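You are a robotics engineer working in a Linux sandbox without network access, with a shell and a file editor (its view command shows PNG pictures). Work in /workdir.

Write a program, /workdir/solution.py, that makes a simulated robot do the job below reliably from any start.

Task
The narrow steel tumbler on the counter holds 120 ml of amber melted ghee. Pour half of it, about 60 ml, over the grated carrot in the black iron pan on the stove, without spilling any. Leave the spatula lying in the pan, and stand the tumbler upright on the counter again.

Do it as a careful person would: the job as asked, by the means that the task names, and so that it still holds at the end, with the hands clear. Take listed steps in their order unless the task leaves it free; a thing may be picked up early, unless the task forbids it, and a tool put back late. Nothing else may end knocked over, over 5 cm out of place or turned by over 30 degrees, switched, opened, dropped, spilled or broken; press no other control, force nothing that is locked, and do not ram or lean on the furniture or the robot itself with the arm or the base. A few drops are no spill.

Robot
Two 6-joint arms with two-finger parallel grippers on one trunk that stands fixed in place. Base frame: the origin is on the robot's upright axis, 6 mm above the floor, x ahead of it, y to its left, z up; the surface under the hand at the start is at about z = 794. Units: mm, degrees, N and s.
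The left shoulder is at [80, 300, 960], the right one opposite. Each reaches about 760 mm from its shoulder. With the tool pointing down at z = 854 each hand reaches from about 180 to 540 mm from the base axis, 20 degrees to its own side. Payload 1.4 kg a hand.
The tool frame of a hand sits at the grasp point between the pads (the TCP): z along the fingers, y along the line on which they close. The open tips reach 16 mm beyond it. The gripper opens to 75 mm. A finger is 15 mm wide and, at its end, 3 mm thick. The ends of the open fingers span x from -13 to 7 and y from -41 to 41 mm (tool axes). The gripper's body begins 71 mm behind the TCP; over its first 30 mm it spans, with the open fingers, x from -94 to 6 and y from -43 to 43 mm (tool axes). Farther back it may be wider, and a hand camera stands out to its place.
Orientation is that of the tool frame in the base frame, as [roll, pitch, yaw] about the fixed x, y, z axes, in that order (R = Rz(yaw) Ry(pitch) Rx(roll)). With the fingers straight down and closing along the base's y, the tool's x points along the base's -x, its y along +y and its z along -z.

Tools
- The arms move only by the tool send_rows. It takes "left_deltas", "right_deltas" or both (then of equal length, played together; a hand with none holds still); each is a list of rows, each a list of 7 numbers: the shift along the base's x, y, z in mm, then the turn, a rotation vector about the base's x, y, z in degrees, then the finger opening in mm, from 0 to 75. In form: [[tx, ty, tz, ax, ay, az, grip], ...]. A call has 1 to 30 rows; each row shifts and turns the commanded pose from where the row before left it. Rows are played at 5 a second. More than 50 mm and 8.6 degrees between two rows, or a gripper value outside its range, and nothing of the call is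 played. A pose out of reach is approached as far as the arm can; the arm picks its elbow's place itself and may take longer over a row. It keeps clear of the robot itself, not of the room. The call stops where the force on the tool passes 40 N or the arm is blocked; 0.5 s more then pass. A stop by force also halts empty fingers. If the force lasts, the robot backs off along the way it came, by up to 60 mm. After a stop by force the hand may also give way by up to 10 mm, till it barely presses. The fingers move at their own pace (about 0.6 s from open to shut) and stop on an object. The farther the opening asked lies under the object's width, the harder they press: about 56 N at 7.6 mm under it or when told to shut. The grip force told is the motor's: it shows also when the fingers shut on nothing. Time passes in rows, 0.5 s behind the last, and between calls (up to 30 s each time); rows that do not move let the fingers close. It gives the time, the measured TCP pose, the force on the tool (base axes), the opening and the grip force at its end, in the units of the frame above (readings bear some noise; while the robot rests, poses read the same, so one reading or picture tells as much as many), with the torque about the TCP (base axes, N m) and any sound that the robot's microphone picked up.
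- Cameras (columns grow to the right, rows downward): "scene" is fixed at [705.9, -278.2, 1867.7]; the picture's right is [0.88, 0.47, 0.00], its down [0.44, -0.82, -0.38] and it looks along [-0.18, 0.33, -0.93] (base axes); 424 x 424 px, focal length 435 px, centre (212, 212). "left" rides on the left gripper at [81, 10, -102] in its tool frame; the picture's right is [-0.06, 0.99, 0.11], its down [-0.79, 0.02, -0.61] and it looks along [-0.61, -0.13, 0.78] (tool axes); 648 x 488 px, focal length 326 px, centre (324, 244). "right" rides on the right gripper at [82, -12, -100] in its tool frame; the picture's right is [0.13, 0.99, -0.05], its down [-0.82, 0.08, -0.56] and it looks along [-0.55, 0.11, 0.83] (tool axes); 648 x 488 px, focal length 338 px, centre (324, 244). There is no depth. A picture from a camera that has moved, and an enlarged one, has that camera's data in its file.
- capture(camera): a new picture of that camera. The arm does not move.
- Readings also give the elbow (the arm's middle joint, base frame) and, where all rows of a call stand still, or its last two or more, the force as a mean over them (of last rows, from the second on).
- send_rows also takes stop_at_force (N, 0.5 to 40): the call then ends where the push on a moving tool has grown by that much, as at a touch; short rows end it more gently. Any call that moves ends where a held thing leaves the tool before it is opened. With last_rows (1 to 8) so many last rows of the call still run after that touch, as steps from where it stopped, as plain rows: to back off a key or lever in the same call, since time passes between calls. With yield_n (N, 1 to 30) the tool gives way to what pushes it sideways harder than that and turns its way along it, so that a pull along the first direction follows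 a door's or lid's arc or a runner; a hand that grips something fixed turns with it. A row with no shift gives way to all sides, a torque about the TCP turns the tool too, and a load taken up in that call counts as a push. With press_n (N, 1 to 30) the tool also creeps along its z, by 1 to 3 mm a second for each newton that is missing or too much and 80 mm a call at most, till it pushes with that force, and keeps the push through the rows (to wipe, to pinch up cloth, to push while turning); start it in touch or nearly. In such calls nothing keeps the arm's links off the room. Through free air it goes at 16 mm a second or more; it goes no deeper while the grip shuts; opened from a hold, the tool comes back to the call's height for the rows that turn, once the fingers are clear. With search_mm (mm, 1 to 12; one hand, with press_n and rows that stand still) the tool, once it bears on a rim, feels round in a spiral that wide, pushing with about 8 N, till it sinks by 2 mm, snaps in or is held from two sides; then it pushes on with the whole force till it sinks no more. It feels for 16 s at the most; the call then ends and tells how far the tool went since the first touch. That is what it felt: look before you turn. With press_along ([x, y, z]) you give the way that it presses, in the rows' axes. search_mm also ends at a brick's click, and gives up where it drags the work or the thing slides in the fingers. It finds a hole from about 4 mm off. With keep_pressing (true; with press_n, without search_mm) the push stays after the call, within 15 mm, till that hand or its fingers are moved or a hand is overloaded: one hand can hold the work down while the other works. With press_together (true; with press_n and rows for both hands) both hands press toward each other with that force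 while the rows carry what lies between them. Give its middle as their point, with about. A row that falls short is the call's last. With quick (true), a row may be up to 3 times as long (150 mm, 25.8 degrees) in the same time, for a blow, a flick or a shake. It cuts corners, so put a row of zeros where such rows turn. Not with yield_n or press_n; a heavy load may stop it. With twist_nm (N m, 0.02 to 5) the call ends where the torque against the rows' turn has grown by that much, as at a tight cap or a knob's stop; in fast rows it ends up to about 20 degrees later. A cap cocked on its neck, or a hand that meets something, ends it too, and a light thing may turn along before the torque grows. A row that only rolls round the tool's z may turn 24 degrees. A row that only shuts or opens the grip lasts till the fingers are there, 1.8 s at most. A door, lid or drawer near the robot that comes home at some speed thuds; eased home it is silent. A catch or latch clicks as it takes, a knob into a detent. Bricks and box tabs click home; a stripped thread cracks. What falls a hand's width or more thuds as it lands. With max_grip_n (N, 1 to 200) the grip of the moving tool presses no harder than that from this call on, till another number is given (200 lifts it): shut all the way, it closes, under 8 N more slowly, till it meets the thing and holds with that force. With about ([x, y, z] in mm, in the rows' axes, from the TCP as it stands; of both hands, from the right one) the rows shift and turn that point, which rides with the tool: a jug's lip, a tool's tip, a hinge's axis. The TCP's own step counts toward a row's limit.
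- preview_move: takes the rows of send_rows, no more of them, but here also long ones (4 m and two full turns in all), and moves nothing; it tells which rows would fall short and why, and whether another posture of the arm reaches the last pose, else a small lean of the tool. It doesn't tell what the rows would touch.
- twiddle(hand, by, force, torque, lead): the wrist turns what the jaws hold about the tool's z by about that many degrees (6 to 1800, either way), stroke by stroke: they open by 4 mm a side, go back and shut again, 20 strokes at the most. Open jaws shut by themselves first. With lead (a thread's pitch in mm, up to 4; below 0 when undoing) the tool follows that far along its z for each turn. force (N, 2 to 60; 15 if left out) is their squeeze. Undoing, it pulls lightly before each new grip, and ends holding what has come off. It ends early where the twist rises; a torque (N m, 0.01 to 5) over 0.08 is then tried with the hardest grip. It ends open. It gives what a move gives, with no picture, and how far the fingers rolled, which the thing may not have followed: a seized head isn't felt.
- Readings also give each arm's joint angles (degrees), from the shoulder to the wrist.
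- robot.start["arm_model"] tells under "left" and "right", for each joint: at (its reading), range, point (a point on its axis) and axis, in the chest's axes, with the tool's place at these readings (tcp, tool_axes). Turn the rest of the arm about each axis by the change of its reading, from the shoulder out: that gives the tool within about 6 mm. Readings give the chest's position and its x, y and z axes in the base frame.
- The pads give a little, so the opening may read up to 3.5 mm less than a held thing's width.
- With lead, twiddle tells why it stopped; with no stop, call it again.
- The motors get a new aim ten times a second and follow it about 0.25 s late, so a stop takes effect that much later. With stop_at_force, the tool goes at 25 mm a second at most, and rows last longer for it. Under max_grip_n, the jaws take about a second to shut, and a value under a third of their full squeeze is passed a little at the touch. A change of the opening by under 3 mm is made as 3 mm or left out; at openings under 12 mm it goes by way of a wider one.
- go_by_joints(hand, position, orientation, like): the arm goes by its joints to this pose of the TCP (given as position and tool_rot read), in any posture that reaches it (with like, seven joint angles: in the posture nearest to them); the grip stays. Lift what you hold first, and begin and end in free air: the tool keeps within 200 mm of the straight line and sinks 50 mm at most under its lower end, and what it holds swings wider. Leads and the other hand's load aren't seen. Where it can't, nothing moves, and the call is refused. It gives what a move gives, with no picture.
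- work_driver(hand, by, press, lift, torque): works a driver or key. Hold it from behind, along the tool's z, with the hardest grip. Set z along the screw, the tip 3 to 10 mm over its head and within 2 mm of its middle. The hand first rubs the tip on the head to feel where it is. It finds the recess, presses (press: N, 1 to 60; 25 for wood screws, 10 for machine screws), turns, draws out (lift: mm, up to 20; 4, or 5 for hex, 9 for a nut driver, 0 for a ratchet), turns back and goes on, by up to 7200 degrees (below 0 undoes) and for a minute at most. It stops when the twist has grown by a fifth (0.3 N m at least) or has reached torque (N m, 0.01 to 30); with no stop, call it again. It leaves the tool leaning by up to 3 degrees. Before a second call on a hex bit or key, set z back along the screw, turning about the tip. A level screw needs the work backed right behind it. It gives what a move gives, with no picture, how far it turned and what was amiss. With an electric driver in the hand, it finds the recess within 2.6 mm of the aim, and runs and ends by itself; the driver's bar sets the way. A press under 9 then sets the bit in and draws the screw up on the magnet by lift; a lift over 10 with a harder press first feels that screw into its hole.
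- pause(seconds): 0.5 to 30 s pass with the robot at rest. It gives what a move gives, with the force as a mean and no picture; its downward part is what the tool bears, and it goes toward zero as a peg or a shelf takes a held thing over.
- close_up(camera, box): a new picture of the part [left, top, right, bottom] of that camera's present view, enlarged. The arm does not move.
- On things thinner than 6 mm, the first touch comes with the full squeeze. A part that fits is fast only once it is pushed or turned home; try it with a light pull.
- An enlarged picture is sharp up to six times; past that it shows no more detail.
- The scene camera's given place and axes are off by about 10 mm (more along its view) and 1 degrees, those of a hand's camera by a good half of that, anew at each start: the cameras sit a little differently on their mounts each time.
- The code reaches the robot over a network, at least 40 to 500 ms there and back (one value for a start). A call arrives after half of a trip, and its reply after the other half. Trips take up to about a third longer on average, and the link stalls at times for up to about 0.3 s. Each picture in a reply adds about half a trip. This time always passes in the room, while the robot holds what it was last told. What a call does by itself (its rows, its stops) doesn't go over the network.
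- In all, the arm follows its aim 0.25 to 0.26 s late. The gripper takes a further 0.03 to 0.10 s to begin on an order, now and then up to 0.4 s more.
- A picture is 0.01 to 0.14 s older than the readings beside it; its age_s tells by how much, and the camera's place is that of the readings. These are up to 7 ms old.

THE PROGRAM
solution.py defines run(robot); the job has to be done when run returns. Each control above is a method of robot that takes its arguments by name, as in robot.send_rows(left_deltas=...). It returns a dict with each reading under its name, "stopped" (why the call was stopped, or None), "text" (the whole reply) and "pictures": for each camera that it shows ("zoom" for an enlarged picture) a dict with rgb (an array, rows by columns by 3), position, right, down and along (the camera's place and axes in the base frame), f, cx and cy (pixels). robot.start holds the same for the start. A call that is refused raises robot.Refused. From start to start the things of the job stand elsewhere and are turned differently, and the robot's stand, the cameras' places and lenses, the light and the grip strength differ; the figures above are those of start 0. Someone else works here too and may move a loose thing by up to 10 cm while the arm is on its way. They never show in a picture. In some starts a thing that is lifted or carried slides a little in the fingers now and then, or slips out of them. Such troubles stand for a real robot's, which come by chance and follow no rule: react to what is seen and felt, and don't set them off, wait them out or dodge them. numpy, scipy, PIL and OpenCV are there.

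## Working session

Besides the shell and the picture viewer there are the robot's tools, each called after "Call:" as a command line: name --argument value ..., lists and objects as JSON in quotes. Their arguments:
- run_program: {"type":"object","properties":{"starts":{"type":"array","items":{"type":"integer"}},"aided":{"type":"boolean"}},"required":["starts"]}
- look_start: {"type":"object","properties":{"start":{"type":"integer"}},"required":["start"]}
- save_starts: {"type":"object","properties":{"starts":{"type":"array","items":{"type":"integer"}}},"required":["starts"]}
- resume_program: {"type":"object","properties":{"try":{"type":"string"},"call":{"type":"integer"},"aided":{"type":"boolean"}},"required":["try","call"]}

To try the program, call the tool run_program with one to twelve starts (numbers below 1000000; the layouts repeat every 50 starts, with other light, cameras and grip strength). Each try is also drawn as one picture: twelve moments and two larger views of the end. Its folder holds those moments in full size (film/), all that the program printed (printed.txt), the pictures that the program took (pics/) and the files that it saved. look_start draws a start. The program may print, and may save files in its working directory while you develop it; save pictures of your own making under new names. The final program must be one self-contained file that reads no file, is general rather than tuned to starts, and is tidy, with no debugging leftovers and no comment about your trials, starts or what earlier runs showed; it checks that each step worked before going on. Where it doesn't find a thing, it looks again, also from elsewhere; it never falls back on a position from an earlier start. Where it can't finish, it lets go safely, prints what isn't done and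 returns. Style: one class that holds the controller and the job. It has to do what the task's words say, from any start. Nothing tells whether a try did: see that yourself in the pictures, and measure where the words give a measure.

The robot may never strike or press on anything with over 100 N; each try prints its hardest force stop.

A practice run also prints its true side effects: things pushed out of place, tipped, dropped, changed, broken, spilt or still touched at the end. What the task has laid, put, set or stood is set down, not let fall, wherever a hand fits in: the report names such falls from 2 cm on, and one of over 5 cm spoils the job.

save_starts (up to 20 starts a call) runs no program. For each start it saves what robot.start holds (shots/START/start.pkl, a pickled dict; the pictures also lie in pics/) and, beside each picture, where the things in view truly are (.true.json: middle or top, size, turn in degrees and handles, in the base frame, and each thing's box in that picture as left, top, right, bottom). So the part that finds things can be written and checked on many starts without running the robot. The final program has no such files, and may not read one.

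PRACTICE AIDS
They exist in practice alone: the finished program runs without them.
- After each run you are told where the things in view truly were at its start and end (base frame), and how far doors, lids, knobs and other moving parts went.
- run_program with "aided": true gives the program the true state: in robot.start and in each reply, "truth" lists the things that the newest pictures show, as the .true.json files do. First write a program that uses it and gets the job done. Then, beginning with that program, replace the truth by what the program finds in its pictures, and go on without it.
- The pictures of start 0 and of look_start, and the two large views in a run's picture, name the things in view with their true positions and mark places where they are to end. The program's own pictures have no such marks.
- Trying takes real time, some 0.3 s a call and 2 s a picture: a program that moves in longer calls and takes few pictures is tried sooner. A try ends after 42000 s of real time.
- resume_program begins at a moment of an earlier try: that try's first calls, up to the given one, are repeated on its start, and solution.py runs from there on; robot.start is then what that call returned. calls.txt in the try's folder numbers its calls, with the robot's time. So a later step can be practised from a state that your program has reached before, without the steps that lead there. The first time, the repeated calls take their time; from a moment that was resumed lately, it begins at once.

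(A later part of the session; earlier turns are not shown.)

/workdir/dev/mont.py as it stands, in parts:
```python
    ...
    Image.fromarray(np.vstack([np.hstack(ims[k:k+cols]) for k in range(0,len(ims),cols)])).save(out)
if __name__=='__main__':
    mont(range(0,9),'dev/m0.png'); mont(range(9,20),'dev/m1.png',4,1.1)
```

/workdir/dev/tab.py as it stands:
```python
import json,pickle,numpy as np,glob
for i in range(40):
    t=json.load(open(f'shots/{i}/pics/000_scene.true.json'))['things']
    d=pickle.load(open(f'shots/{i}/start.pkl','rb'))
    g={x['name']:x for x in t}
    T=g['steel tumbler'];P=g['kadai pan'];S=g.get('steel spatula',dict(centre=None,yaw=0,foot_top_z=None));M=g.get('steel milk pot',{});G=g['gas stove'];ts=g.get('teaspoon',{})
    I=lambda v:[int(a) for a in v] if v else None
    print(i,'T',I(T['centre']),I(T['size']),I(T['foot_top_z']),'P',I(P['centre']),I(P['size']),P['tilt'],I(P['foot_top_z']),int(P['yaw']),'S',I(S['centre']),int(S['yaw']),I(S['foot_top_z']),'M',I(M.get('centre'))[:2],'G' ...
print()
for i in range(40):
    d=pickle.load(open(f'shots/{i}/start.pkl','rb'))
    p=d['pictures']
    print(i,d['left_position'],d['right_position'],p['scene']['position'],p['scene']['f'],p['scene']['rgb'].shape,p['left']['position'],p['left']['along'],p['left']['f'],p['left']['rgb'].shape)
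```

```bash
cd /workdir; sed -i "s/G=g\['gas stove'\]/G=g.get('gas stove',dict(yaw=0))/; s/I(M.get('centre'))\[:2\]/I(M.get('centre'))/" dev/tab.py; python3 dev/tab.py
```

```text
0 T [413, -14, 843] [74, 72, 98] [793, 892] P [762, 129, 990] [331, 303, 140] 2 [911, 1068] -88 S [609, 51, 1014] 13 [988, 1039] M [591, -214, 845] G -88 sp [424, -299, 801]
1 T [451, -42, 847] [74, 72, 98] [798, 896] P [761, -23, 994] [331, 303, 140] 2 [915, 1072] -94 S [600, -83, 1018] 7 [992, 1044] M [691, -418, 849] G -94 sp [454, -456, 805]
2 T [341, -109, 849] [74, 72, 98] [800, 898] P [754, 64, 996] [331, 303, 140] 2 [918, 1075] -91 S [596, -4, 1020] 10 [994, 1046] M [551, -264, 851] G -91 sp [390, -392, 807]
3 T [322, -116, 858] [74, 72, 98] [808, 907] P [754, 151, 1005] [331, 303, 140] 2 [926, 1083] -93 S [594, 87, 1029] 8 [1003, 1054] M [560, -199, 860] G -93 sp [371, -270, 816]
4 T [368, -170, 849] [74, 72, 98] [799, 898] P [732, 77, 995] [331, 303, 140] 2 [917, 1074] -88 S None 0 None M [484, -278, 851] G -88 sp [301, -381, 806]
5 T [308, -486, 851] [74, 72, 98] [801, 900] P [762, -454, 998] [331, 303, 140] 2 [919, 1076] -95 S None 0 None M [545, -776, 853] G 0 sp [305, -814, 809]
6 T [409, -171, 859] [74, 72, 98] [809, 908] P [748, 80, 1005] [331, 303, 140] 2 [927, 1084] -87 S [595, 0, 1029] 14 [1004, 1055] M [728, -243, 861] G -87 sp [591, -232, 816]
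7 T [440, -65, 847] [74, 72, 98] [798, 897] P [750, 166, 994] [331, 303, 140] 2 [916, 1073] -85 S [601, 80, 1018] 16 [993, 1044] M [580, -196, 850] G -85 sp [472, -307, 805]
8 T [350, -73, 852] [74, 72, 98] [802, 901] P [737, 152, 998] [331, 303, 140] 2 [920, 1077] -90 S [580, 81, 1023] 11 [997, 1048] M [584, -250, 854] G -90 sp [330, -248, 809]
9 T [288, -93, 852] [74, 72, 98] [803, 902] P [739, 62, 999] [331, 303, 140] 2 [921, 1078] -90 S None 0 None M [467, -273, 855] G -90 sp [289, -382, 810]
10 T [342, 1, 859] [74, 72, 98] [810, 908] P [728, 74, 1006] [331, 303, 140] 2 [928, 1084] -91 S [570, 6, 1030] 10 [1004, 1056] M [554, -272, 861] G -91 sp [307, -391, 817]
11 T [430, -140, 855] [74, 72, 98] [806, 904] P [756, 40, 1002] [331, 303, 140] 2 [923, 1080] -92 S [598, -27, 1026] 9 [1000, 1052] M [731, -272, 857] G -92 sp [517, -336, 813]
12 T [389, -14, 848] [74, 72, 98] [799, 897] P [715, 74, 995] [331, 303, 140] 2 [916, 1073] -90 S None 0 None M [718, -193, 850] G -90 sp [506, -183, 806]
13 T [362, -50, 848] [74, 72, 98] [799, 898] P [748, 29, 995] [331, 303, 140] 2 [917, 1074] -92 S [589, -37, 1019] 9 [994, 1045] M [524, -333, 851] G -92 sp [310, -391, 806]
14 T [382, 287, 843] [74, 72, 98] [794, 893] P [801, 267, 990] [331, 303, 140] 2 [912, 1069] -93 S None 0 None M None G 0 sp [610, -39, 801]
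15 T [442, -39, 852] [74, 72, 98] [803, 901] P [724, 135, 999] [331, 303, 140] 2 [921, 1078] -88 S [570, 59, 1023] 13 [997, 1049] M [699, -163, 854] G -88 sp [528, -158, 810]
16 T [394, -6, 857] [74, 72, 98] [808, 907] P [746, 94, 1004] [331, 303, 140] 2 [926, 1083] -89 S [591, 21, 1028] 12 [1002, 1054] M [760, -214, 859] G -89 sp [526, -254, 815]
17 T [384, -125, 846] [74, 72, 98] [797, 895] P [758, 68, 993] [331, 303, 140] 2 [915, 1071] -91 S [601, -2, 1017] 10 [991, 1043] M [638, -291, 848] G -91 sp [392, -331, 804]
18 T [394, -183, 844] [74, 72, 98] [795, 893] P [762, 60, 991] [331, 303, 140] 2 [913, 1070] -90 S [606, -12, 1015] 11 [989, 1041] M [707, -290, 846] G -90 sp [464, -426, 802]
19 T [376, -177, 854] [74, 72, 98] [805, 903] P [753, -25, 1001] [331, 303, 140] 2 [923, 1080] -95 S [591, -82, 1025] 6 [999, 1051] M [738, -335, 856] G -95 sp [518, -324, 812]
20 T [415, -210, 842] [74, 72, 98] [793, 892] P [756, 110, 989] [331, 303, 140] 2 [911, 1068] -86 S [605, 27, 1013] 15 [988, 1039] M [628, -246, 845] G -86 sp [412, -345, 800]
21 T [289, -99, 844] [74, 72, 98] [795, 893] P [775, 66, 991] [331, 303, 140] 2 [912, 1069] -94 S [614, 5, 1015] 7 [989, 1041] M [614, -289, 846] G -94 sp [437, -345, 802]
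22 T [405, -134, 846] [74, 72, 98] [797, 895] P [768, 192, 993] [331, 303, 140] 2 [915, 1071] -83 S [622, 102, 1017] 18 [991, 1043] M [772, -177, 848] G -83 sp [558, -297, 804]
23 T [414, 237, 859] [74, 72, 98] [810, 908] P [781, 300, 1006] [331, 303, 140] 2 [928, 1084] -84 S [633, 214, 1030] 16 [1004, 1056] M None G 0 sp [615, -40, 817]
24 T [400, 50, 841] [74, 72, 98] [792, 890] P [802, 171, 988] [331, 303, 140] 2 [910, 1066] -95 S [640, 112, 1012] 6 [986, 1038] M [749, -128, 843] G -95 sp [545, -242, 799]
25 T [321, -161, 853] [74, 72, 98] [803, 902] P [724, 82, 1000] [331, 303, 140] 2 [921, 1078] -90 S [567, 11, 1024] 11 [998, 1049] M [635, -294, 855] G -90 sp [398, -296, 811]
26 T [357, -7, 853] [74, 72, 98] [803, 902] P [732, 192, 1000] [331, 303, 140] 2 [921, 1078] -87 S [579, 113, 1024] 14 [998, 1049] M None G -87 sp [530, -133, 811]
27 T [457, 81, 844] [74, 72, 98] [794, 893] P [764, 143, 990] [331, 303, 140] 2 [912, 1069] -87 S [612, 62, 1014] 14 [989, 1040] M [773, -211, 846] G -87 sp [553, -253, 801]
28 T [359, -219, 843] [74, 72, 98] [794, 892] P [760, 73, 990] [331, 303, 140] 2 [911, 1068] -88 S None 0 None M [582, -315, 845] G -88 sp [366, -385, 801]
29 T [408, -233, 856] [74, 72, 98] [806, 905] P [782, -151, 1002] [331, 303, 140] 2 [924, 1081] -96 S [619, -206, 1027] 5 [1001, 1052] M [577, -498, 858] G 0 sp [374, -486, 813]
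30 T [471, -111, 840] [74, 72, 98] [791, 889] P [762, 92, 987] [331, 303, 140] 2 [908, 1065] -90 S [606, 20, 1011] 11 [985, 1037] M [670, -308, 842] G -90 sp [497, -334, 798]
31 T [419, -128, 844] [74, 72, 98] [795, 894] P [761, 35, 991] [331, 303, 140] 2 [913, 1070] -91 S [604, -35, 1015] 10 [989, 1041] M [745, -321, 846] G -91 sp [595, -346, 802]
32 T [306, -47, 854] [74, 72, 98] [805, 904] P [806, 245, 1001] [331, 303, 140] 2 [923, 1080] -93 S [646, 183, 1025] 7 [999, 1051] M [563, -156, 856] G 0 sp [371, -139, 812]
33 T [290, -45, 856] [74, 72, 98] [807, 906] P [762, 190, 1003] [331, 303, 140] 2 [925, 1082] -84 S [615, 102, 1027] 17 [1002, 1053] M [553, -216, 859] G -84 sp [418, -290, 814]
34 T [355, 2, 851] [74, 72, 98] [802, 901] P [740, 121, 998] [331, 303, 140] 2 [920, 1077] -87 S [588, 41, 1022] 14 [996, 1048] M [598, -240, 853] G -87 sp [467, -280, 809]
35 T [353, -361, 856] [74, 72, 98] [807, 905] P [758, -49, 1003] [331, 303, 140] 2 [924, 1081] -96 S [596, -104, 1027] 5 [1001, 1053] M [635, -382, 858] G -96 sp [486, -423, 814]
36 T [374, 2, 842] [74, 72, 98] [792, 891] P [764, -41, 988] [331, 303, 140] 2 [910, 1067] -94 S [603, -101, 1012] 7 [987, 1038] M [750, -337, 844] G -94 sp [491, -344, 799]
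37 T [384, -107, 849] [74, 72, 98] [800, 898] P [754, 47, 996] [331, 303, 140] 2 [917, 1074] -93 S [594, -18, 1020] 8 [994, 1046] M [684, -340, 851] G -93 sp [504, -296, 807]
38 T [327, -178, 857] [74, 72, 98] [808, 906] P [766, 159, 1004] [331, 303, 140] 2 [926, 1082] -87 S [613, 80, 1028] 14 [1002, 1054] M [576, -256, 859] G -87 sp [356, -291, 815]
39 T [321, -67, 845] [74, 72, 98] [796, 894] P [765, 128, 992] [331, 303, 140] 2 [913, 1070] -84 S [617, 41, 1016] 17 [990, 1042] M [546, -307, 847] G -84 sp [386, -327, 803]

0 [396.8, 300.6, 884.7] [396.4, -301.5, 884.1] [ 705.9 -278.2 1867.7] 434.6 (424, 424, 3) [316.5 310.2 985.7] [ 0.6094 -0.1304 -0.782 ] 326.2 (488, 648, 3)
1 [396.6, 297.4, 885.5] [393.5, -300.2, 884.6] [ 602.7  162.4 1930.1] 409.6 (424, 424, 3) [316.  302.9 983.8] [ 0.5407 -0.1201 -0.8326] 279.8 (488, 648, 3)
2 [398.9, 300.0, 885.6] [397.6, -303.2, 884.5] [ 330.8   65.1 1940. ] 417.9 (424, 424, 3) [316.7 311.6 987. ] [ 0.6427 -0.0751 -0.7624] 302.9 (488, 648, 3)
3 [397.8, 301.0, 884.8] [395.2, -302.7, 884.1] [ 198.2   73.8 2300.7] 549.1 (424, 424, 3) [315.4 310.3 988.1] [ 0.6397 -0.1124 -0.7604] 275.6 (488, 648, 3)
4 [397.5, 297.6, 885.2] [304.9, -300.5, 884.2] [ 418.6  -95.5 1952.7] 344.5 (424, 424, 3) [308.7 300.4 987.6] [ 0.5542 -0.1026 -0.826 ] 328.9 (488, 648, 3)
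5 [398.0, 301.6, 885.4] [190.9, -627.8, 889.5] [ 4.7730e+02 -2.1000e+00  2.1252e+03] 513.7 (424, 424, 3) [312.6 304.7 987. ] [ 0.6301 -0.115  -0.7679] 285.6 (488, 648, 3)
6 [397.2, 299.0, 884.5] [398.0, -300.7, 884.3] [ 252.8  115.  1900.5] 486.5 (424, 424, 3) [317.1 302.4 988.1] [ 0.5463 -0.111  -0.8303] 332.5 (488, 648, 3)
7 [397.2, 300.7, 885.5] [396.8, -303.2, 884.1] [ 216.4   22.  2254.8] 582.5 (424, 424, 3) [317.8 306.  987.5] [ 0.6395 -0.128  -0.758 ] 302.8 (488, 648, 3)
8 [394.1, 303.3, 890.4] [397.6, -301.0, 883.9] [ 306.7 -243.5 1889.1] 396.9 (424, 424, 3) [310.7 311.9 995.2] [ 0.6364 -0.0736 -0.7678] 284.4 (488, 648, 3)
9 [397.2, 300.3, 884.1] [305.6, -300.5, 884.2] [ 134.6  103.9 1911.5] 383.4 (424, 424, 3) [315.5 308.4 985.3] [ 0.5697 -0.1188 -0.8132] 271.2 (488, 648, 3)
10 [397.6, 298.0, 885.6] [397.3, -299.3, 884.5] [ 298.2  134.1 1920.8] 460.3 (424, 424, 3) [312.8 303.6 984. ] [ 0.6071 -0.0217 -0.7944] 327.6 (488, 648, 3)
11 [399.5, 301.5, 885.4] [393.7, -303.2, 884.3] [ 259.2  166.2 1884.4] 453.6 (424, 424, 3) [315.9 306.4 985.1] [ 0.6283 -0.0217 -0.7777] 299.9 (488, 648, 3)
12 [396.4, 301.3, 885.1] [397.1, -302.7, 884.3] [ 310.   -82.6 1899.2] 399.2 (424, 424, 3) [315.1 305.3 984.2] [ 0.635  -0.0111 -0.7724] 295.2 (488, 648, 3)
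13 [396.9, 297.7, 884.8] [397.2, -300.9, 884.3] [ 197.3   -9.9 2261.1] 535.9 (424, 424, 3) [319.3 300.9 984.8] [ 0.5523 -0.0509 -0.8321] 289.6 (488, 648, 3)
14 [210.1, 614.9, 885.5] [398.7, -302.9, 884.3] [ 522.4  310.3 2138.7] 482.8 (424, 424, 3) [130.3 622.5 987.1] [ 0.6609 -0.0262 -0.7501] 280.0 (488, 648, 3)
15 [397.9, 301.8, 883.3] [397.3, -299.4, 883.1] [ 348.    -9.4 1925. ] 408.6 (424, 424, 3) [313.  308.3 982.7] [ 0.5443 -0.0378 -0.8381] 273.3 (488, 648, 3)
16 [397.4, 299.9, 884.9] [395.8, -301.0, 883.8] [ 296.6  142.9 1898.6] 469.0 (424, 424, 3) [313.5 311.8 984.6] [ 0.6604 -0.0142 -0.7508] 289.5 (488, 648, 3)
17 [399.7, 302.0, 885.7] [397.7, -303.3, 884.2] [ 467.2 -231.2 1907.7] 393.1 (424, 424, 3) [320.5 305.2 984.8] [ 0.5712 -0.0079 -0.8208] 337.7 (488, 648, 3)
18 [397.0, 300.3, 885.5] [397.8, -303.2, 884.3] [ 370.6  135.2 1923.9] 413.9 (424, 424, 3) [314.6 305.2 984.7] [ 0.5842 -0.0625 -0.8092] 298.9 (488, 648, 3)
19 [397.5, 297.6, 885.8] [396.4, -300.7, 885.0] [ 319.7 -172.9 1918.4] 379.2 (424, 424, 3) [311.3 308.4 985.9] [ 0.5907 -0.0156 -0.8068] 278.8 (488, 648, 3)
20 [396.7, 296.9, 885.4] [399.2, -303.1, 885.3] [  64.5  115.7 2199.9] 582.5 (424, 424, 3) [314.7 302.7 984.5] [ 0.655  -0.0493 -0.754 ] 329.1 (488, 648, 3)
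21 [397.6, 297.6, 885.7] [397.8, -301.1, 884.6] [ 187.7  151.2 1921.2] 434.8 (424, 424, 3) [314.3 312.2 985.8] [ 0.5364 -0.0976 -0.8383] 292.7 (488, 648, 3)
22 [397.9, 300.5, 885.1] [396.8, -300.9, 883.9] [ 203.8   55.4 1887.8] 379.7 (424, 424, 3) [319.7 307.8 984.8] [ 0.6233 -0.0049 -0.7819] 286.2 (488, 648, 3)
23 [309.2, 298.4, 886.1] [397.7, -303.0, 884.3] [ 473.6  154.  2022.1] 380.7 (424, 424, 3) [228.9 308.8 985.8] [ 0.6305 -0.1361 -0.7641] 336.0 (488, 648, 3)
24 [399.3, 301.2, 885.7] [393.3, -299.4, 884.7] [ 728.5  320.1 1874.6] 417.4 (424, 424, 3) [316.4 314.2 982.5] [ 0.5767 -0.1265 -0.8072] 273.0 (488, 648, 3)
25 [393.8, 299.8, 889.0] [398.7, -302.8, 884.5] [ 309.6 -178.9 1935.8] 350.8 (424, 424, 3) [313.7 311.6 990.1] [ 0.61   -0.0086 -0.7923] 304.9 (488, 648, 3)
26 [396.0, 303.3, 885.6] [398.2, -297.8, 884.3] [ 148.1  114.  2241.6] 581.3 (424, 424, 3) [309.2 304.9 987.6] [ 0.5762 -0.03   -0.8168] 283.1 (488, 648, 3)
27 [394.1, 298.5, 885.9] [397.8, -301.3, 884.5] [ 452.4 -164.  1922.9] 461.9 (424, 424, 3) [312.1 301.1 988.4] [ 0.5443 -0.0974 -0.8332] 330.0 (488, 648, 3)
28 [397.0, 299.9, 886.6] [398.0, -298.9, 885.1] [ 232.3  174.1 1913.3] 423.3 (424, 424, 3) [318.4 306.2 985.3] [ 0.6389 -0.0809 -0.765 ] 290.2 (488, 648, 3)
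29 [397.3, 300.4, 884.6] [306.2, -302.3, 884.6] [ 503.3  246.  1971.8] 474.0 (424, 424, 3) [318.2 305.6 988. ] [ 0.6754 -0.0177 -0.7372] 319.7 (488, 648, 3)
30 [398.0, 302.7, 885.2] [396.3, -301.0, 884.1] [ 524.    51.4 1934.6] 440.7 (424, 424, 3) [318.7 305.3 987.2] [ 0.6186 -0.127  -0.7754] 299.4 (488, 648, 3)
31 [398.6, 303.7, 884.9] [398.0, -302.7, 883.6] [ 274.6  -13.2 1891.2] 370.8 (424, 424, 3) [317.4 314.7 984.3] [ 0.5437 -0.1086 -0.8322] 286.1 (488, 648, 3)
32 [397.1, 300.1, 885.6] [398.0, -300.5, 884.3] [ 307.9 -142.2 1973.6] 329.8 (424, 424, 3) [317.5 308.  988.2] [ 0.6106 -0.0912 -0.7866] 324.8 (488, 648, 3)
33 [397.9, 299.8, 884.9] [397.6, -302.2, 884.1] [ 462.  -290.5 1944. ] 349.2 (424, 424, 3) [319.2 308.7 983.6] [ 0.6454 -0.0558 -0.7619] 322.4 (488, 648, 3)
34 [396.6, 302.1, 885.0] [396.8, -301.0, 884.0] [ 492.2  201.3 1923. ] 378.1 (424, 424, 3) [314.6 305.5 988.4] [ 0.6595 -0.0865 -0.7468] 293.5 (488, 648, 3)
35 [396.3, 302.4, 886.3] [398.5, -299.3, 885.6] [ 524.5  272.1 1935.3] 434.6 (424, 424, 3) [317.4 309.8 988.7] [ 0.5667 -0.0345 -0.8231] 310.5 (488, 648, 3)
36 [396.0, 299.8, 887.3] [399.2, -298.4, 883.7] [ 503.5  239.2 1935.2] 409.4 (424, 424, 3) [313.8 303.  990.8] [ 0.6567 -0.1031 -0.7471] 314.9 (488, 648, 3)
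37 [396.6, 297.8, 885.0] [397.1, -298.2, 884.2] [ 460.1  -32.1 1934.8] 439.9 (424, 424, 3) [318.  302.4 986.3] [ 0.6333 -0.1008 -0.7674] 342.6 (488, 648, 3)
38 [396.5, 300.6, 884.7] [396.7, -303.1, 884.1] [ 323.1  -85.6 1983.3] 338.9 (424, 424, 3) [321.6 312.4 984.4] [ 0.6482 -0.1003 -0.7548] 316.5 (488, 648, 3)
39 [397.8, 299.0, 885.7] [397.4, -299.6, 884.3] [ 294.6   72.4 1949.8] 388.0 (424, 424, 3) [312.4 312.2 985.7] [ 0.6137 -0.0834 -0.7851] 318.1 (488, 648, 3)
```

```bash
cd /workdir; cat > dev/base.py <<'E'
import pickle, json, time
import numpy as np, cv2
from scipy.spatial.transform import Rotation as Rot
from PIL import Image
np.set_printoptions(precision=2, suppress=True, linewidth=200)
UP=np.array([0,0,1.])
def unit(v):
    v=np.asarray(v,float); return v/np.linalg.norm(v)
def rot(axis,deg): return Rot.from_rotvec(unit(axis)*np.radians(deg)).as_matrix()
def rvec(R): return np.degrees(Rot.from_matrix(R).as_rotvec())
def tool_R(yaw,pitch,roll=0):
    "fingers point along heading yaw, pitch below the horizontal"
    R0=np.array([[0,0,1.],[0,1,0],[-1,0,0]])
    return rot(UP,yaw)@rot([0,1,0],pitch)@R0@rot(UP,roll)
class Arm:
    J=[0,1,3,4,5,6]
    def __init__(s,start,side):
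        m=start['arm_model'][side]; c=np.array(start['chest position'])
        s.at=np.array(m['at'])[s.J]; s.rng=np.array(m['range'])[s.J]
        s.pt=np.array(m['point'])[s.J]+c; s.ax=np.array([unit(m['axis'][j]) for j in s.J])
        s.tcp=np.array(m['tcp'])+c; s.R=np.array(m['tool_axes']).T
    def fk(s,q,full=False):
        R=np.eye(3);t=np.zeros(3);P=[];A=[]
        for i in range(6):
            P.append(R@s.pt[i]+t);A.append(R@s.ax[i])
            Ri=rot(s.ax[i],q[i]-s.at[i]); t=t+R@(s.pt[i]-Ri@s.pt[i]); R=R@Ri
        if full: return R@s.tcp+t,R@s.R,np.array(P),np.array(A)
        return R@s.tcp+t,R@s.R
    def ik(s,p,R,q=None):
        q=np.array(s.at if q is None else q,float)
        for it in range(60):
            pp,RR,P,A=s.fk(q,True)
            e=np.r_[p-pp,200*np.radians(rvec(R@RR.T))]
            if np.linalg.norm(e)<0.05:break
            Jm=np.vstack([np.cross(A,pp-P).T,200*A.T])
            dq=np.degrees(Jm.T@np.linalg.solve(Jm@Jm.T+25*np.eye(6),e))
            dq*=min(1,20/np.abs(dq).max())
            q=np.clip(q+dq,s.rng[:,0],s.rng[:,1])
        return q,np.linalg.norm(e)
class Dev:
    def __init__(s,robot):
        s.r=robot; s.last=robot.start; s.log=[]; s.n=0
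        s.cmd={h:s.pose(h) for h in('left','right')}; s.grip={'left':75,'right':75}
        s.truth={}; s.note(robot.start,'start')
    def pose(s,h,rep=None):
        rep=rep or s.last
        return np.array(rep[h+'_position'],float),Rot.from_euler('xyz',rep[h+'_tool_rot'],degrees=True).as_matrix()
    def note(s,rep,tag):
        if 'left_position' in rep: s.last=rep
        tr=rep.get('truth')
        if tr:
            if isinstance(tr,dict): tr=tr.get('things',[])
            for t in tr: s.truth[t['name']]=t
        s.log.append((tag,rep)); return rep
    def path(s,h,poses,v=25,w=5,hold=0,tag='move',**kw):
        rows=[];p,R=s.cmd[h]
        for p1,R1 in poses:
            d=np.array(p1,float)-p; a=rvec(R1@R.T)
            n=max(1,int(np.ceil(max(np.linalg.norm(d)/v,np.linalg.norm(a)/w)-1e-6)))
            rows+=[[*map(float,d/n),*map(float,a/n),s.grip[h]]]*n; p,R=np.array(p1,float),R1
        rows+=[[0]*6+[s.grip[h]]]*hold
        s.cmd[h]=(p,R)
        for i in range(0,len(rows),30):
            rep=s.note(s.r.send_rows(**{h+'_deltas':rows[i:i+30]},**kw),tag)
            if rep['stopped']: print('STOP',rep['text']); break
        pm,Rm=s.pose(h)
        print(tag,h,'t',rep['time'],'cmd',p,'err',pm-p,rvec(Rm@R.T),'q',rep[h+'_joint angles'],'F',rep[h+'_wrist_force'],'gap',rep[h+'_finger_gap'],rep[h+'_grip_force'],list(rep.get('pictures',{})))
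        return rep
    def move(s,h,p,R,**kw): return s.path(h,[(p,R)],**kw)
    def cap(s,c,tag='cap'): return s.note(s.r.capture(camera=c),tag)['pictures'][c]
    def zoom(s,c,pic,P,rad,tag='zoom'):
        u,v=proj(pic,P); d=(np.array(P)-pic['position'])@pic['along']; r=rad*pic['f']/d
        H,W=pic['rgb'].shape[:2]
        box=[int(max(0,u-r)),int(max(0,v-r)),int(min(W,u+r)),int(min(H,v+r))]
        try: return s.note(s.r.close_up(camera=c,box=box),tag)['pictures']['zoom']
        except s.r.Refused as e: print('refused',box,e)
    def save(s):
        pickle.dump(s.log,open('log.pkl','wb'))
def proj(pic,P):
    d=np.asarray(P,float)-pic['position']; z=d@pic['along']
    return np.stack([pic['cx']+pic['f']*(d@pic['right'])/z,pic['cy']+pic['f']*(d@pic['down'])/z],-1)
E
cat > dev/t_ik.py <<'E'
from base import *
st=pickle.load(open('../shots/0/start.pkl','rb'))
A=Arm(st,'left')
for pitch in (25,38,50):
  for d in (200,250,300,350,400,500,600,650,700):
    q,e=A.ik(np.array([60+d,300,845.]),tool_R(0,pitch)); print(pitch,d,q,round(e,1))
for pitch in (-10,0,15,38):
  for d in (500,550,600,650,700,730,760):
    q,e=A.ik(np.array([60+d,300,1080.]),tool_R(0,pitch,0 if pitch==38 else 60)); print(pitch,d,q,round(e,1))
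E
cd dev; python3 t_ik.py
```

```text
25 200 [  0.15 -88.   175.    24.78  90.14   0.06] 68.1
25 250 [  0.09 -30.94 175.   -39.46  90.08   0.03] 96.5
25 300 [  0.06  -0.93 175.   -59.11  90.06   0.02] 0.4
25 350 [  0.04   8.35 163.98 -57.33  90.04   0.02] 0.0
25 400 [  0.04  15.79 152.45 -53.25  90.04   0.01] 0.0
25 500 [  0.03  29.68 127.65 -42.33  90.03   0.01] 0.0
25 600 [  0.02  44.85  98.51 -28.36  90.02   0.  ] 0.0
25 650 [  0.02  54.02  80.43 -19.45  90.02   0.  ] 0.0
25 700 [ 0.02 66.15 56.18 -7.34 90.02  0.  ] 0.0
38 200 [  0.11 -58.89 175.     8.5   90.09   0.06] 30.5
38 250 [  0.07 -27.54 172.6  -17.06  90.06   0.04] 0.0
38 300 [  0.05  -9.95 163.43 -25.48  90.04   0.03] 0.0
38 350 [  0.04   1.95 152.89 -26.84  90.03   0.02] 0.0
38 400 [  0.03  11.53 141.47 -25.01  90.03   0.02] 0.0
38 500 [  0.02  28.53 115.89 -16.43  90.02   0.01] 0.0
38 600 [ 0.02 46.71 83.77 -2.48 90.02  0.01] 0.0
38 650 [ 0.02 58.55 61.37  8.09 90.02  0.01] 0.0
38 700 [ 0.01 80.89 17.07 29.92 90.01  0.01] 37.0
50 200 [  0.08 -40.33 168.42  11.91  90.05   0.06] 0.0
50 250 [  0.06 -20.95 160.98  -0.03  90.04   0.04] 0.0
50 300 [  0.04  -6.98 151.5   -4.53  90.03   0.03] 0.0
50 350 [  0.03   4.13 140.77  -4.91  90.02   0.02] 0.0
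50 400 [  0.03  13.84 128.99  -2.83  90.02   0.02] 0.0
50 500 [  0.02  32.17 101.6    6.23  90.02   0.01] 0.0
50 600 [ 0.02 53.97 63.06 22.96 90.01  0.01] 0.0
50 650 [ 0.01 77.53 17.18 45.1  90.01  0.01] 1.6
50 700 [ 0.01 82.59  9.09 46.98 90.01  0.01] 49.9
-10 500 [  6.56  10.15 133.   -63.22  96.47 -61.15] 0.0
-10 550 [  5.71  19.42 120.59 -60.07  95.63 -61.  ] 0.0
-10 600 [  5.05  28.53 106.81 -55.39  94.98 -60.89] 0.0
-10 650 [  4.53  38.08  91.02 -49.14  94.47 -60.79] 0.0
-10 700 [  4.11  49.02  71.63 -40.68  94.05 -60.72] 0.0
-10 730 [  3.89  57.25  56.31 -33.59  93.83 -60.68] 0.0
-10 760 [  3.69  70.29  31.   -21.32  93.64 -60.65] 0.0
0 500 [  6.54   4.44 128.05 -42.5   96.54 -60.01] 0.0
0 550 [  5.69  14.51 116.03 -40.54  95.69 -60.01] 0.0
0 600 [  5.04  24.37 102.39 -36.76  95.04 -60.01] 0.0
0 650 [  4.52  34.67  86.43 -31.1   94.52 -60.01] 0.0
0 700 [  4.1   46.57  66.22 -22.79  94.1  -60.01] 0.0
0 730 [  3.88  55.89  49.26 -15.15  93.88 -60.01] 0.0
0 760 [  3.65  81.82   2.     9.63  93.53 -60.04] 4.3
15 500 [  6.32   2.29 115.3  -12.5   96.11 -58.36] 0.0
15 550 [  5.53  12.87 103.23 -11.03  95.34 -58.57] 0.0
15 600 [  4.91  23.6   88.92  -7.48  94.75 -58.73] 0.0
15 650 [  4.42  35.38  71.05  -1.4   94.27 -58.86] 0.0
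15 700 [  4.01  51.02  44.22   9.79  93.88 -58.97] 0.0
15 730 [  3.76  58.63  31.88  13.75  93.45 -59.18] 9.1
15 760 [  3.58  64.59  22.    17.86  93.32 -59.19] 38.0
38 500 [ 0.02 15.34 77.45 35.2  90.02  0.01] 0.0
38 550 [ 0.02 28.32 59.28 40.4  90.02  0.01] 0.0
38 600 [ 0.02 51.29 19.44 57.26 90.02  0.01] 0.0
38 650 [ 0.02 60.22  7.48 59.33 90.02  0.01] 39.9
38 700 [ 0.01 62.46  8.42 54.98 90.01  0.01] 78.2
38 730 [ 0.01 63.52  9.29 52.18 90.01  0.  ] 101.3
38 760 [ 0.01 64.52 10.11 49.35 90.01  0.01] 124.3
```

```bash
cd /workdir; cat > dev/e1.py <<'E'
def run(robot):
    d=Dev(robot)
    try:
        print(robot.start['truth'])
        T=np.array(d.truth['steel tumbler']['centre']); P=np.array(d.truth['kadai pan']['centre'])
        sc=robot.start['pictures']['scene']
        z=d.zoom('scene',sc,T+[0,0,30],80); print({k:(v if k!='rgb' else v.shape) for k,v in z.items()})
        z=d.zoom('scene',sc,P,200); print({k:(v if k!='rgb' else v.shape) for k,v in z.items()})
        yaw=np.degrees(np.arctan2(T[1]-300,T[0]-60)); a=rot(UP,yaw)[:,0]
        p,R=d.cmd['left']
        rep=d.move('left',p+[-30,0,60],R); print(rep['text'])
        d.move('left',T-a*170+[0,0,130],tool_R(yaw,75)); c=d.cap('left'); d.zoom('left',c,T,80)
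        d.move('left',T-a*120+[0,0,15],tool_R(yaw,38)); c=d.cap('left'); d.zoom('left',c,T,80)
        p,R=d.cmd['right']
        d.path('right',[(p+[-30,0,60],R),([330,-180,930],tool_R(80,45))]); d.cap('right')
        d.move('left',T-a*60+[0,0,5],tool_R(yaw,38)); c=d.cap('left'); d.cap('scene'); d.zoom('scene',sc,T-a*120+[0,0,60],250)
    finally: d.save()
E
cat dev/base.py dev/e1.py > solution.py
```

```text
(no output)
```

Call:
run_program --starts '[0]' --aided true

```text
start 0: the program ran to its end; ended at 17 s after 15 calls; force stops 0; side effects: none; picture: runs/003_start0/film.png
truly, at the start (base frame, mm): steel tumbler middle [413.0, -14.0, 843.0], turned -109.0 degrees; kadai pan middle [762.0, 129.0, 990.0], turned -88.0 degrees; teaspoon middle [424.0, -299.0, 801.0], turned -43.0 degrees; steel sugar bowl middle [489.0, -427.0, 812.0], turned -88.0 degrees; steel milk pot middle [591.0, -214.0, 845.0], turned -143.0 degrees; right burner knob middle [567.0, 108.0, 849.0], turned to 0.0 degrees (shut 0.0, open 180.0); left burner knob middle [551.0, 534.0, 849.0], turned to 0.0 degrees (shut 0.0, open 180.0); cardamom canister lid middle [633.0, -532.0, 843.0], turned -88.0 degrees; cardamom canister middle [633.0, -532.0, 821.0], turned -88.0 degrees; gas stove middle [740.0, 336.0, 841.0], turned -88.0 degrees; steel spatula middle [609.0, 51.0, 1014.0], turned 13.0 degrees; pan support middle [763.0, 116.0, 901.0], turned -88.0 degrees; drip ring middle [763.0, 116.0, 887.0], turned -88.0 degrees; drip ring middle [746.0, 541.0, 887.0], turned -88.0 degrees; pan support middle [746.0, 541.0, 900.0], turned -88.0 degrees; burner head middle [746.0, 541.0, 900.0], turned -88.0 degrees
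truly, at the end (base frame, mm): steel tumbler middle [413.0, -14.0, 843.0], turned -109.0 degrees; kadai pan middle [762.0, 129.0, 990.0], turned -88.0 degrees; right burner knob middle [567.0, 108.0, 849.0], turned to 0.0 degrees (shut 0.0, open 180.0); teaspoon middle [424.0, -299.0, 801.0], turned -43.0 degrees; steel milk pot middle [591.0, -214.0, 845.0], turned -143.0 degrees; steel spatula middle [609.0, 51.0, 1014.0], turned 13.0 degrees; steel sugar bowl middle [489.0, -427.0, 812.0], turned -88.0 degrees; steel cashew bowl middle [468.0, -533.0, 812.0], turned -88.0 degrees; drip ring middle [763.0, 116.0, 887.0], turned -88.0 degrees; pan support middle [763.0, 116.0, 901.0], turned -88.0 degrees; burner head middle [763.0, 116.0, 900.0], turned -88.0 degrees; ghee canister lid middle [659.0, -431.0, 863.0], turned -88.0 degrees; ghee canister middle [659.0, -431.0, 831.0], turned -88.0 degrees
truly, parts that move: right burner knob turns from 0 (shut) to 180 (open) degrees: 0 at the start, 0 to 0 on the way, 0 at the end; left burner knob turns from 0 (shut) to 180 (open) degrees: 0 at the start, 0 to 0 on the way, 0 at the end
lt': 0, 'foot_top_z': [879.0, 894.0]}, {'name': 'drip ring', 'centre': [746.0, 541.0, 887.0], 'size': [159.0, 159.0, 14.0], 'yaw': -88.0, 'tilt': 0, 'foot_top_z': [879.0, 894.0]}, {'name': 'pan support', 'centre': [746.0, 541.0, 900.0], 'size': [210.0, 218.0, 41.0], 'yaw': -88.0, 'tilt': 0, 'foot_top_z': [879.0, 920.0]}, {'name': 'burner head', 'centre': [746.0, 541.0, 900.0], 'size': [80.0, 80.0, 21.0], 'yaw': -88.0, 'tilt': 0, 'foot_top_z': [889.0, 910.0]}]
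{'position': array([ 705.9, -278.2, 1867.7]), 'right': array([0.88, 0.47, 0.  ]), 'down': array([ 0.44, -0.82, -0.38]), 'along': array([-0.18,  0.33, -0.93]), 'f': 2792.2, 'cx': 565.3, 'cy': 128.5, 'age_s': 0.094, 'rgb': (424, 424, 3)}
{'position': array([ 705.9, -278.2, 1867.7]), 'right': array([0.88, 0.47, 0.  ]), 'down': array([ 0.44, -0.82, -0.38]), 'along': array([-0.18,  0.33, -0.93]), 'f': 996.1, 'cx': -43.5, 'cy': 187.9, 'age_s': 0.086, 'rgb': (424, 424, 3)}
move left t 2.2 cmd [366.8 300.6 944.7] err [-2.4  0.7 -6. ] [-0.   1.   0.1] q [-0.5, 18.1, 0.0, 93.1, 69.7, 89.6, -0.3] F [-0.1, 0.5, -1.9] gap 74.9 0.1 []
time: 2.2
left_position: [364.4, 301.3, 938.7]
left_tool_rot: [-179.6, -0.9, -179.8]
left_wrist_force: [-0.1, 0.5, -1.9]
left_moment: [0.01, 0.02, 0.04]
left_finger_gap: 74.9
left_grip_force: 0.1
left_joint angles: [-0.5, 18.1, 0.0, 93.1, 69.7, 89.6, -0.3]
left_elbow: [162.1, 301.0, 1210.9]
right_position: [396.4, -301.7, 884.1]
right_tool_rot: [179.7, -0.1, 179.9]
right_wrist_force: [-0.1, 0.8, 0.0]
right_moment: [0.02, 0.05, 0.0]
right_finger_gap: 74.9
right_grip_force: 0.0
right_joint angles: [-0.4, 26.8, 0.0, 93.4, 59.9, 89.7, -0.3]
right_elbow: [198.9, -301.0, 1196.0]
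left joints allow a turn about the tool's z of: [120.0, -120.0]
chest position: [0.2, 0.2, 960.0]
chest axes: [[1.0, 0.0, 0.0], [0.0, 1.0, 0.0], [0.0, 0.0, 1.0]]
move left t 4.8 cmd [285.98  98.99 973.  ] err [-1.78  2.31 -4.6 ] [ 0.38  0.87 -0.12] q [41.4, 2.5, 0.0, 103.9, 59.5, 89.6, -0.3] F [-1.9, 1.8, -1.3] gap 74.9 0.0 []
move left t 8.1 cmd [323.34  65.76 858.  ] err [ 0.86 -1.06  2.1 ] [-0.08 -0.46  0.17] q [41.9, -0.9, 0.0, 151.0, -22.4, 90.4, 0.0] F [-1.0, 1.0, 1.6] gap 74.9 0.0 []
move right t 14.1 cmd [ 330. -180.  930.] err [ 2.6 -0.5 -0.2] [-0.56  0.25 -0.46] q [8.0, -5.0, 0.0, 125.6, 42.4, 48.3, -65.0] F [3.0, -1.3, 1.6] gap 74.9 0.1 []
move left t 15.9 cmd [368.17  25.88 848.  ] err [-2.17  2.32 -1.2 ] [ 0.32 -0.02  0.17] q [41.7, 12.9, 0.0, 138.9, -23.6, 90.3, 0.0] F [-4.1, 3.6, 2.5] gap 74.9 0.1 []
```

```bash
cd /workdir; ls -R runs/003_start0; cat runs/003_start0/calls.txt
```

```text
runs/003_start0:
calls.txt
film
film.png
log.pkl
pics
printed.txt
solution.py

runs/003_start0/film:
00_0s.png
01_0s.png
02_5s.png
03_5s.png
04_5s.png
05_14s.png
06_14s.png
07_17s.png
08_17s.png
09_17s.png
10_17s.png
11_17s.png

runs/003_start0/pics:
000_left.json
000_left.png
000_right.json
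000_right.png
000_scene.json
000_scene.png
001_zoom.json
001_zoom.png
002_zoom.json
002_zoom.png
005_left.json
005_left.png
007_zoom.json
007_zoom.png
009_left.json
009_left.png
010_zoom.json
010_zoom.png
013_right.json
013_right.png
015_left.json
015_left.png
016_scene.json
016_scene.png
017_zoom.json
017_zoom.png
1 0.2 s close_up
2 0.6 s close_up
3 2.2 s send_rows
4 4.8 s send_rows
5 5.1 s capture
6 5.6 s close_up
7 8.1 s send_rows
8 8.4 s capture
9 8.9 s close_up
10 14.1 s send_rows
11 14.3 s capture
12 15.9 s send_rows
13 16.2 s capture
14 16.7 s capture
15 17.1 s close_up
```

View /workdir/runs/003_start0/film.png

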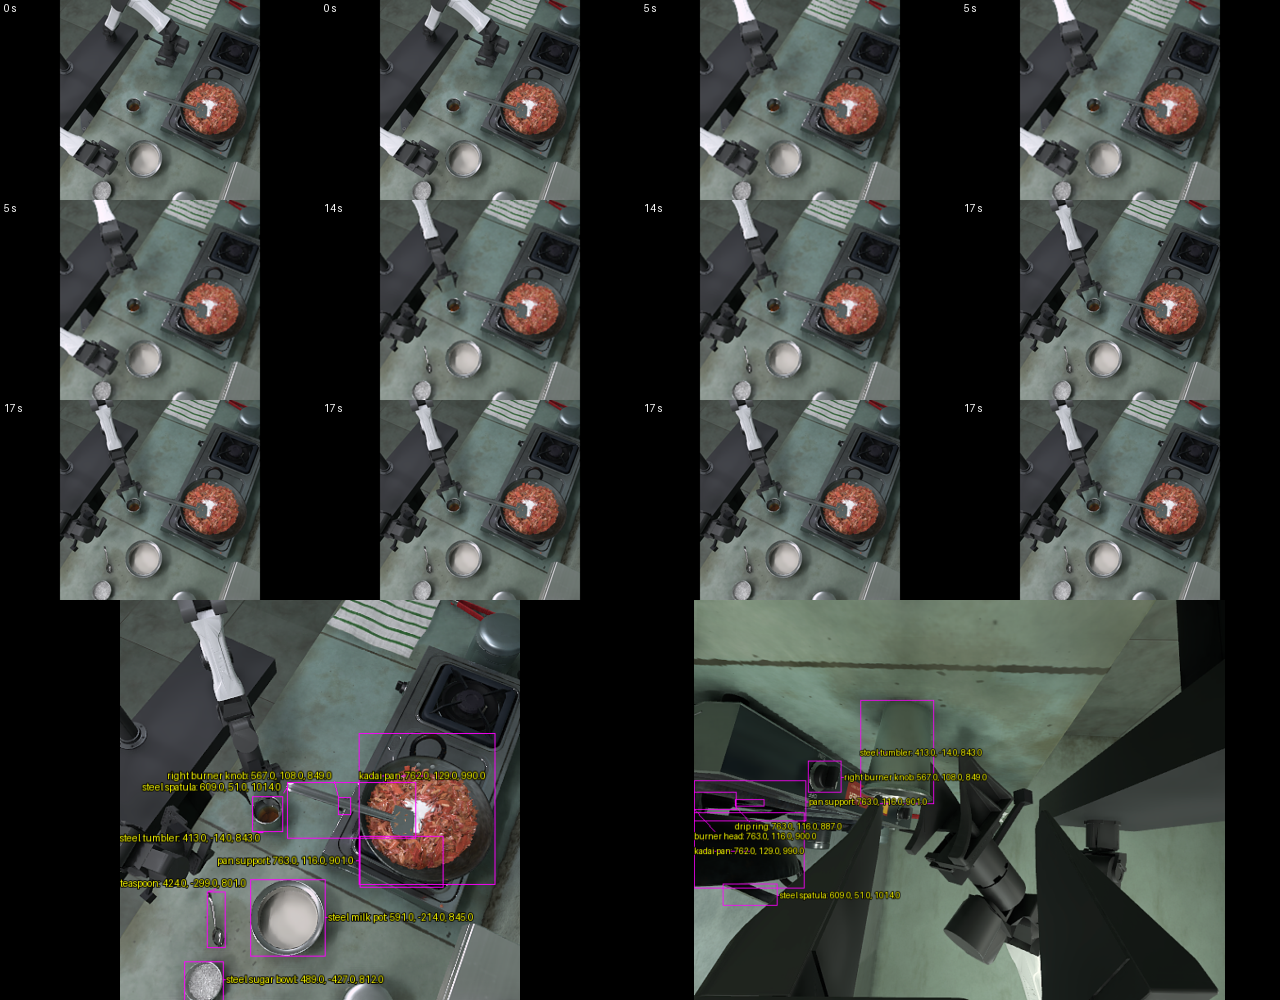

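```bash
cd /workdir; cat > dev/sheet.py <<'E'
import sys,numpy as np,cv2,glob,os
from PIL import Image
def sheet(ims,out,cols=3,W=600,H=None,labels=None):
    H=H or int(W*0.76); T=[]
    for k,im in enumerate(ims):
        im=np.ascontiguousarray(im[...,:3] if im.ndim==3 else np.dstack([im]*3)).astype(np.uint8)
        s=min(W/im.shape[1],H/im.shape[0]); r=cv2.resize(im,None,fx=s,fy=s,interpolation=cv2.INTER_AREA if s<1 else cv2.INTER_CUBIC)[:H,:W]
        t=np.zeros((H,W,3),np.uint8); t[:r.shape[0],:r.shape[1]]=r
        if labels: cv2.putText(t,str(labels[k]),(4,16),0,0.5,(255,255,0),1,cv2.LINE_AA)
        T.append(t)
    while len(T)%cols: T.append(T[0]*0)
    Image.fromarray(np.vstack([np.hstack(T[k:k+cols]) for k in range(0,len(T),cols)])).save(out)
if __name__=='__main__':
    cols=int(sys.argv[1]);W=int(sys.argv[2]);fs=sys.argv[3:]
    sheet([np.array(Image.open(f).convert('RGB')) for f in fs],'/workdir/dev/s.png',cols,W,labels=[f.replace('runs/','').replace('pics/','') for f in fs])
E
python3 dev/sheet.py 3 648 runs/003_start0/pics/00[1-9]*.png runs/003_start0/pics/01[0357]*.png; cat runs/003_start0/pics/007_zoom.json
```

```text
{"position": [213.9, 176.6, 1046.5], "right": [0.725, 0.6815, -0.0996], "down": [0.4772, -0.3927, 0.7862], "along": [0.4966, -0.6175, -0.6099], "f": 1033.6, "cx": 221.0, "cy": 215.5, "age_s": 0.105}
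```

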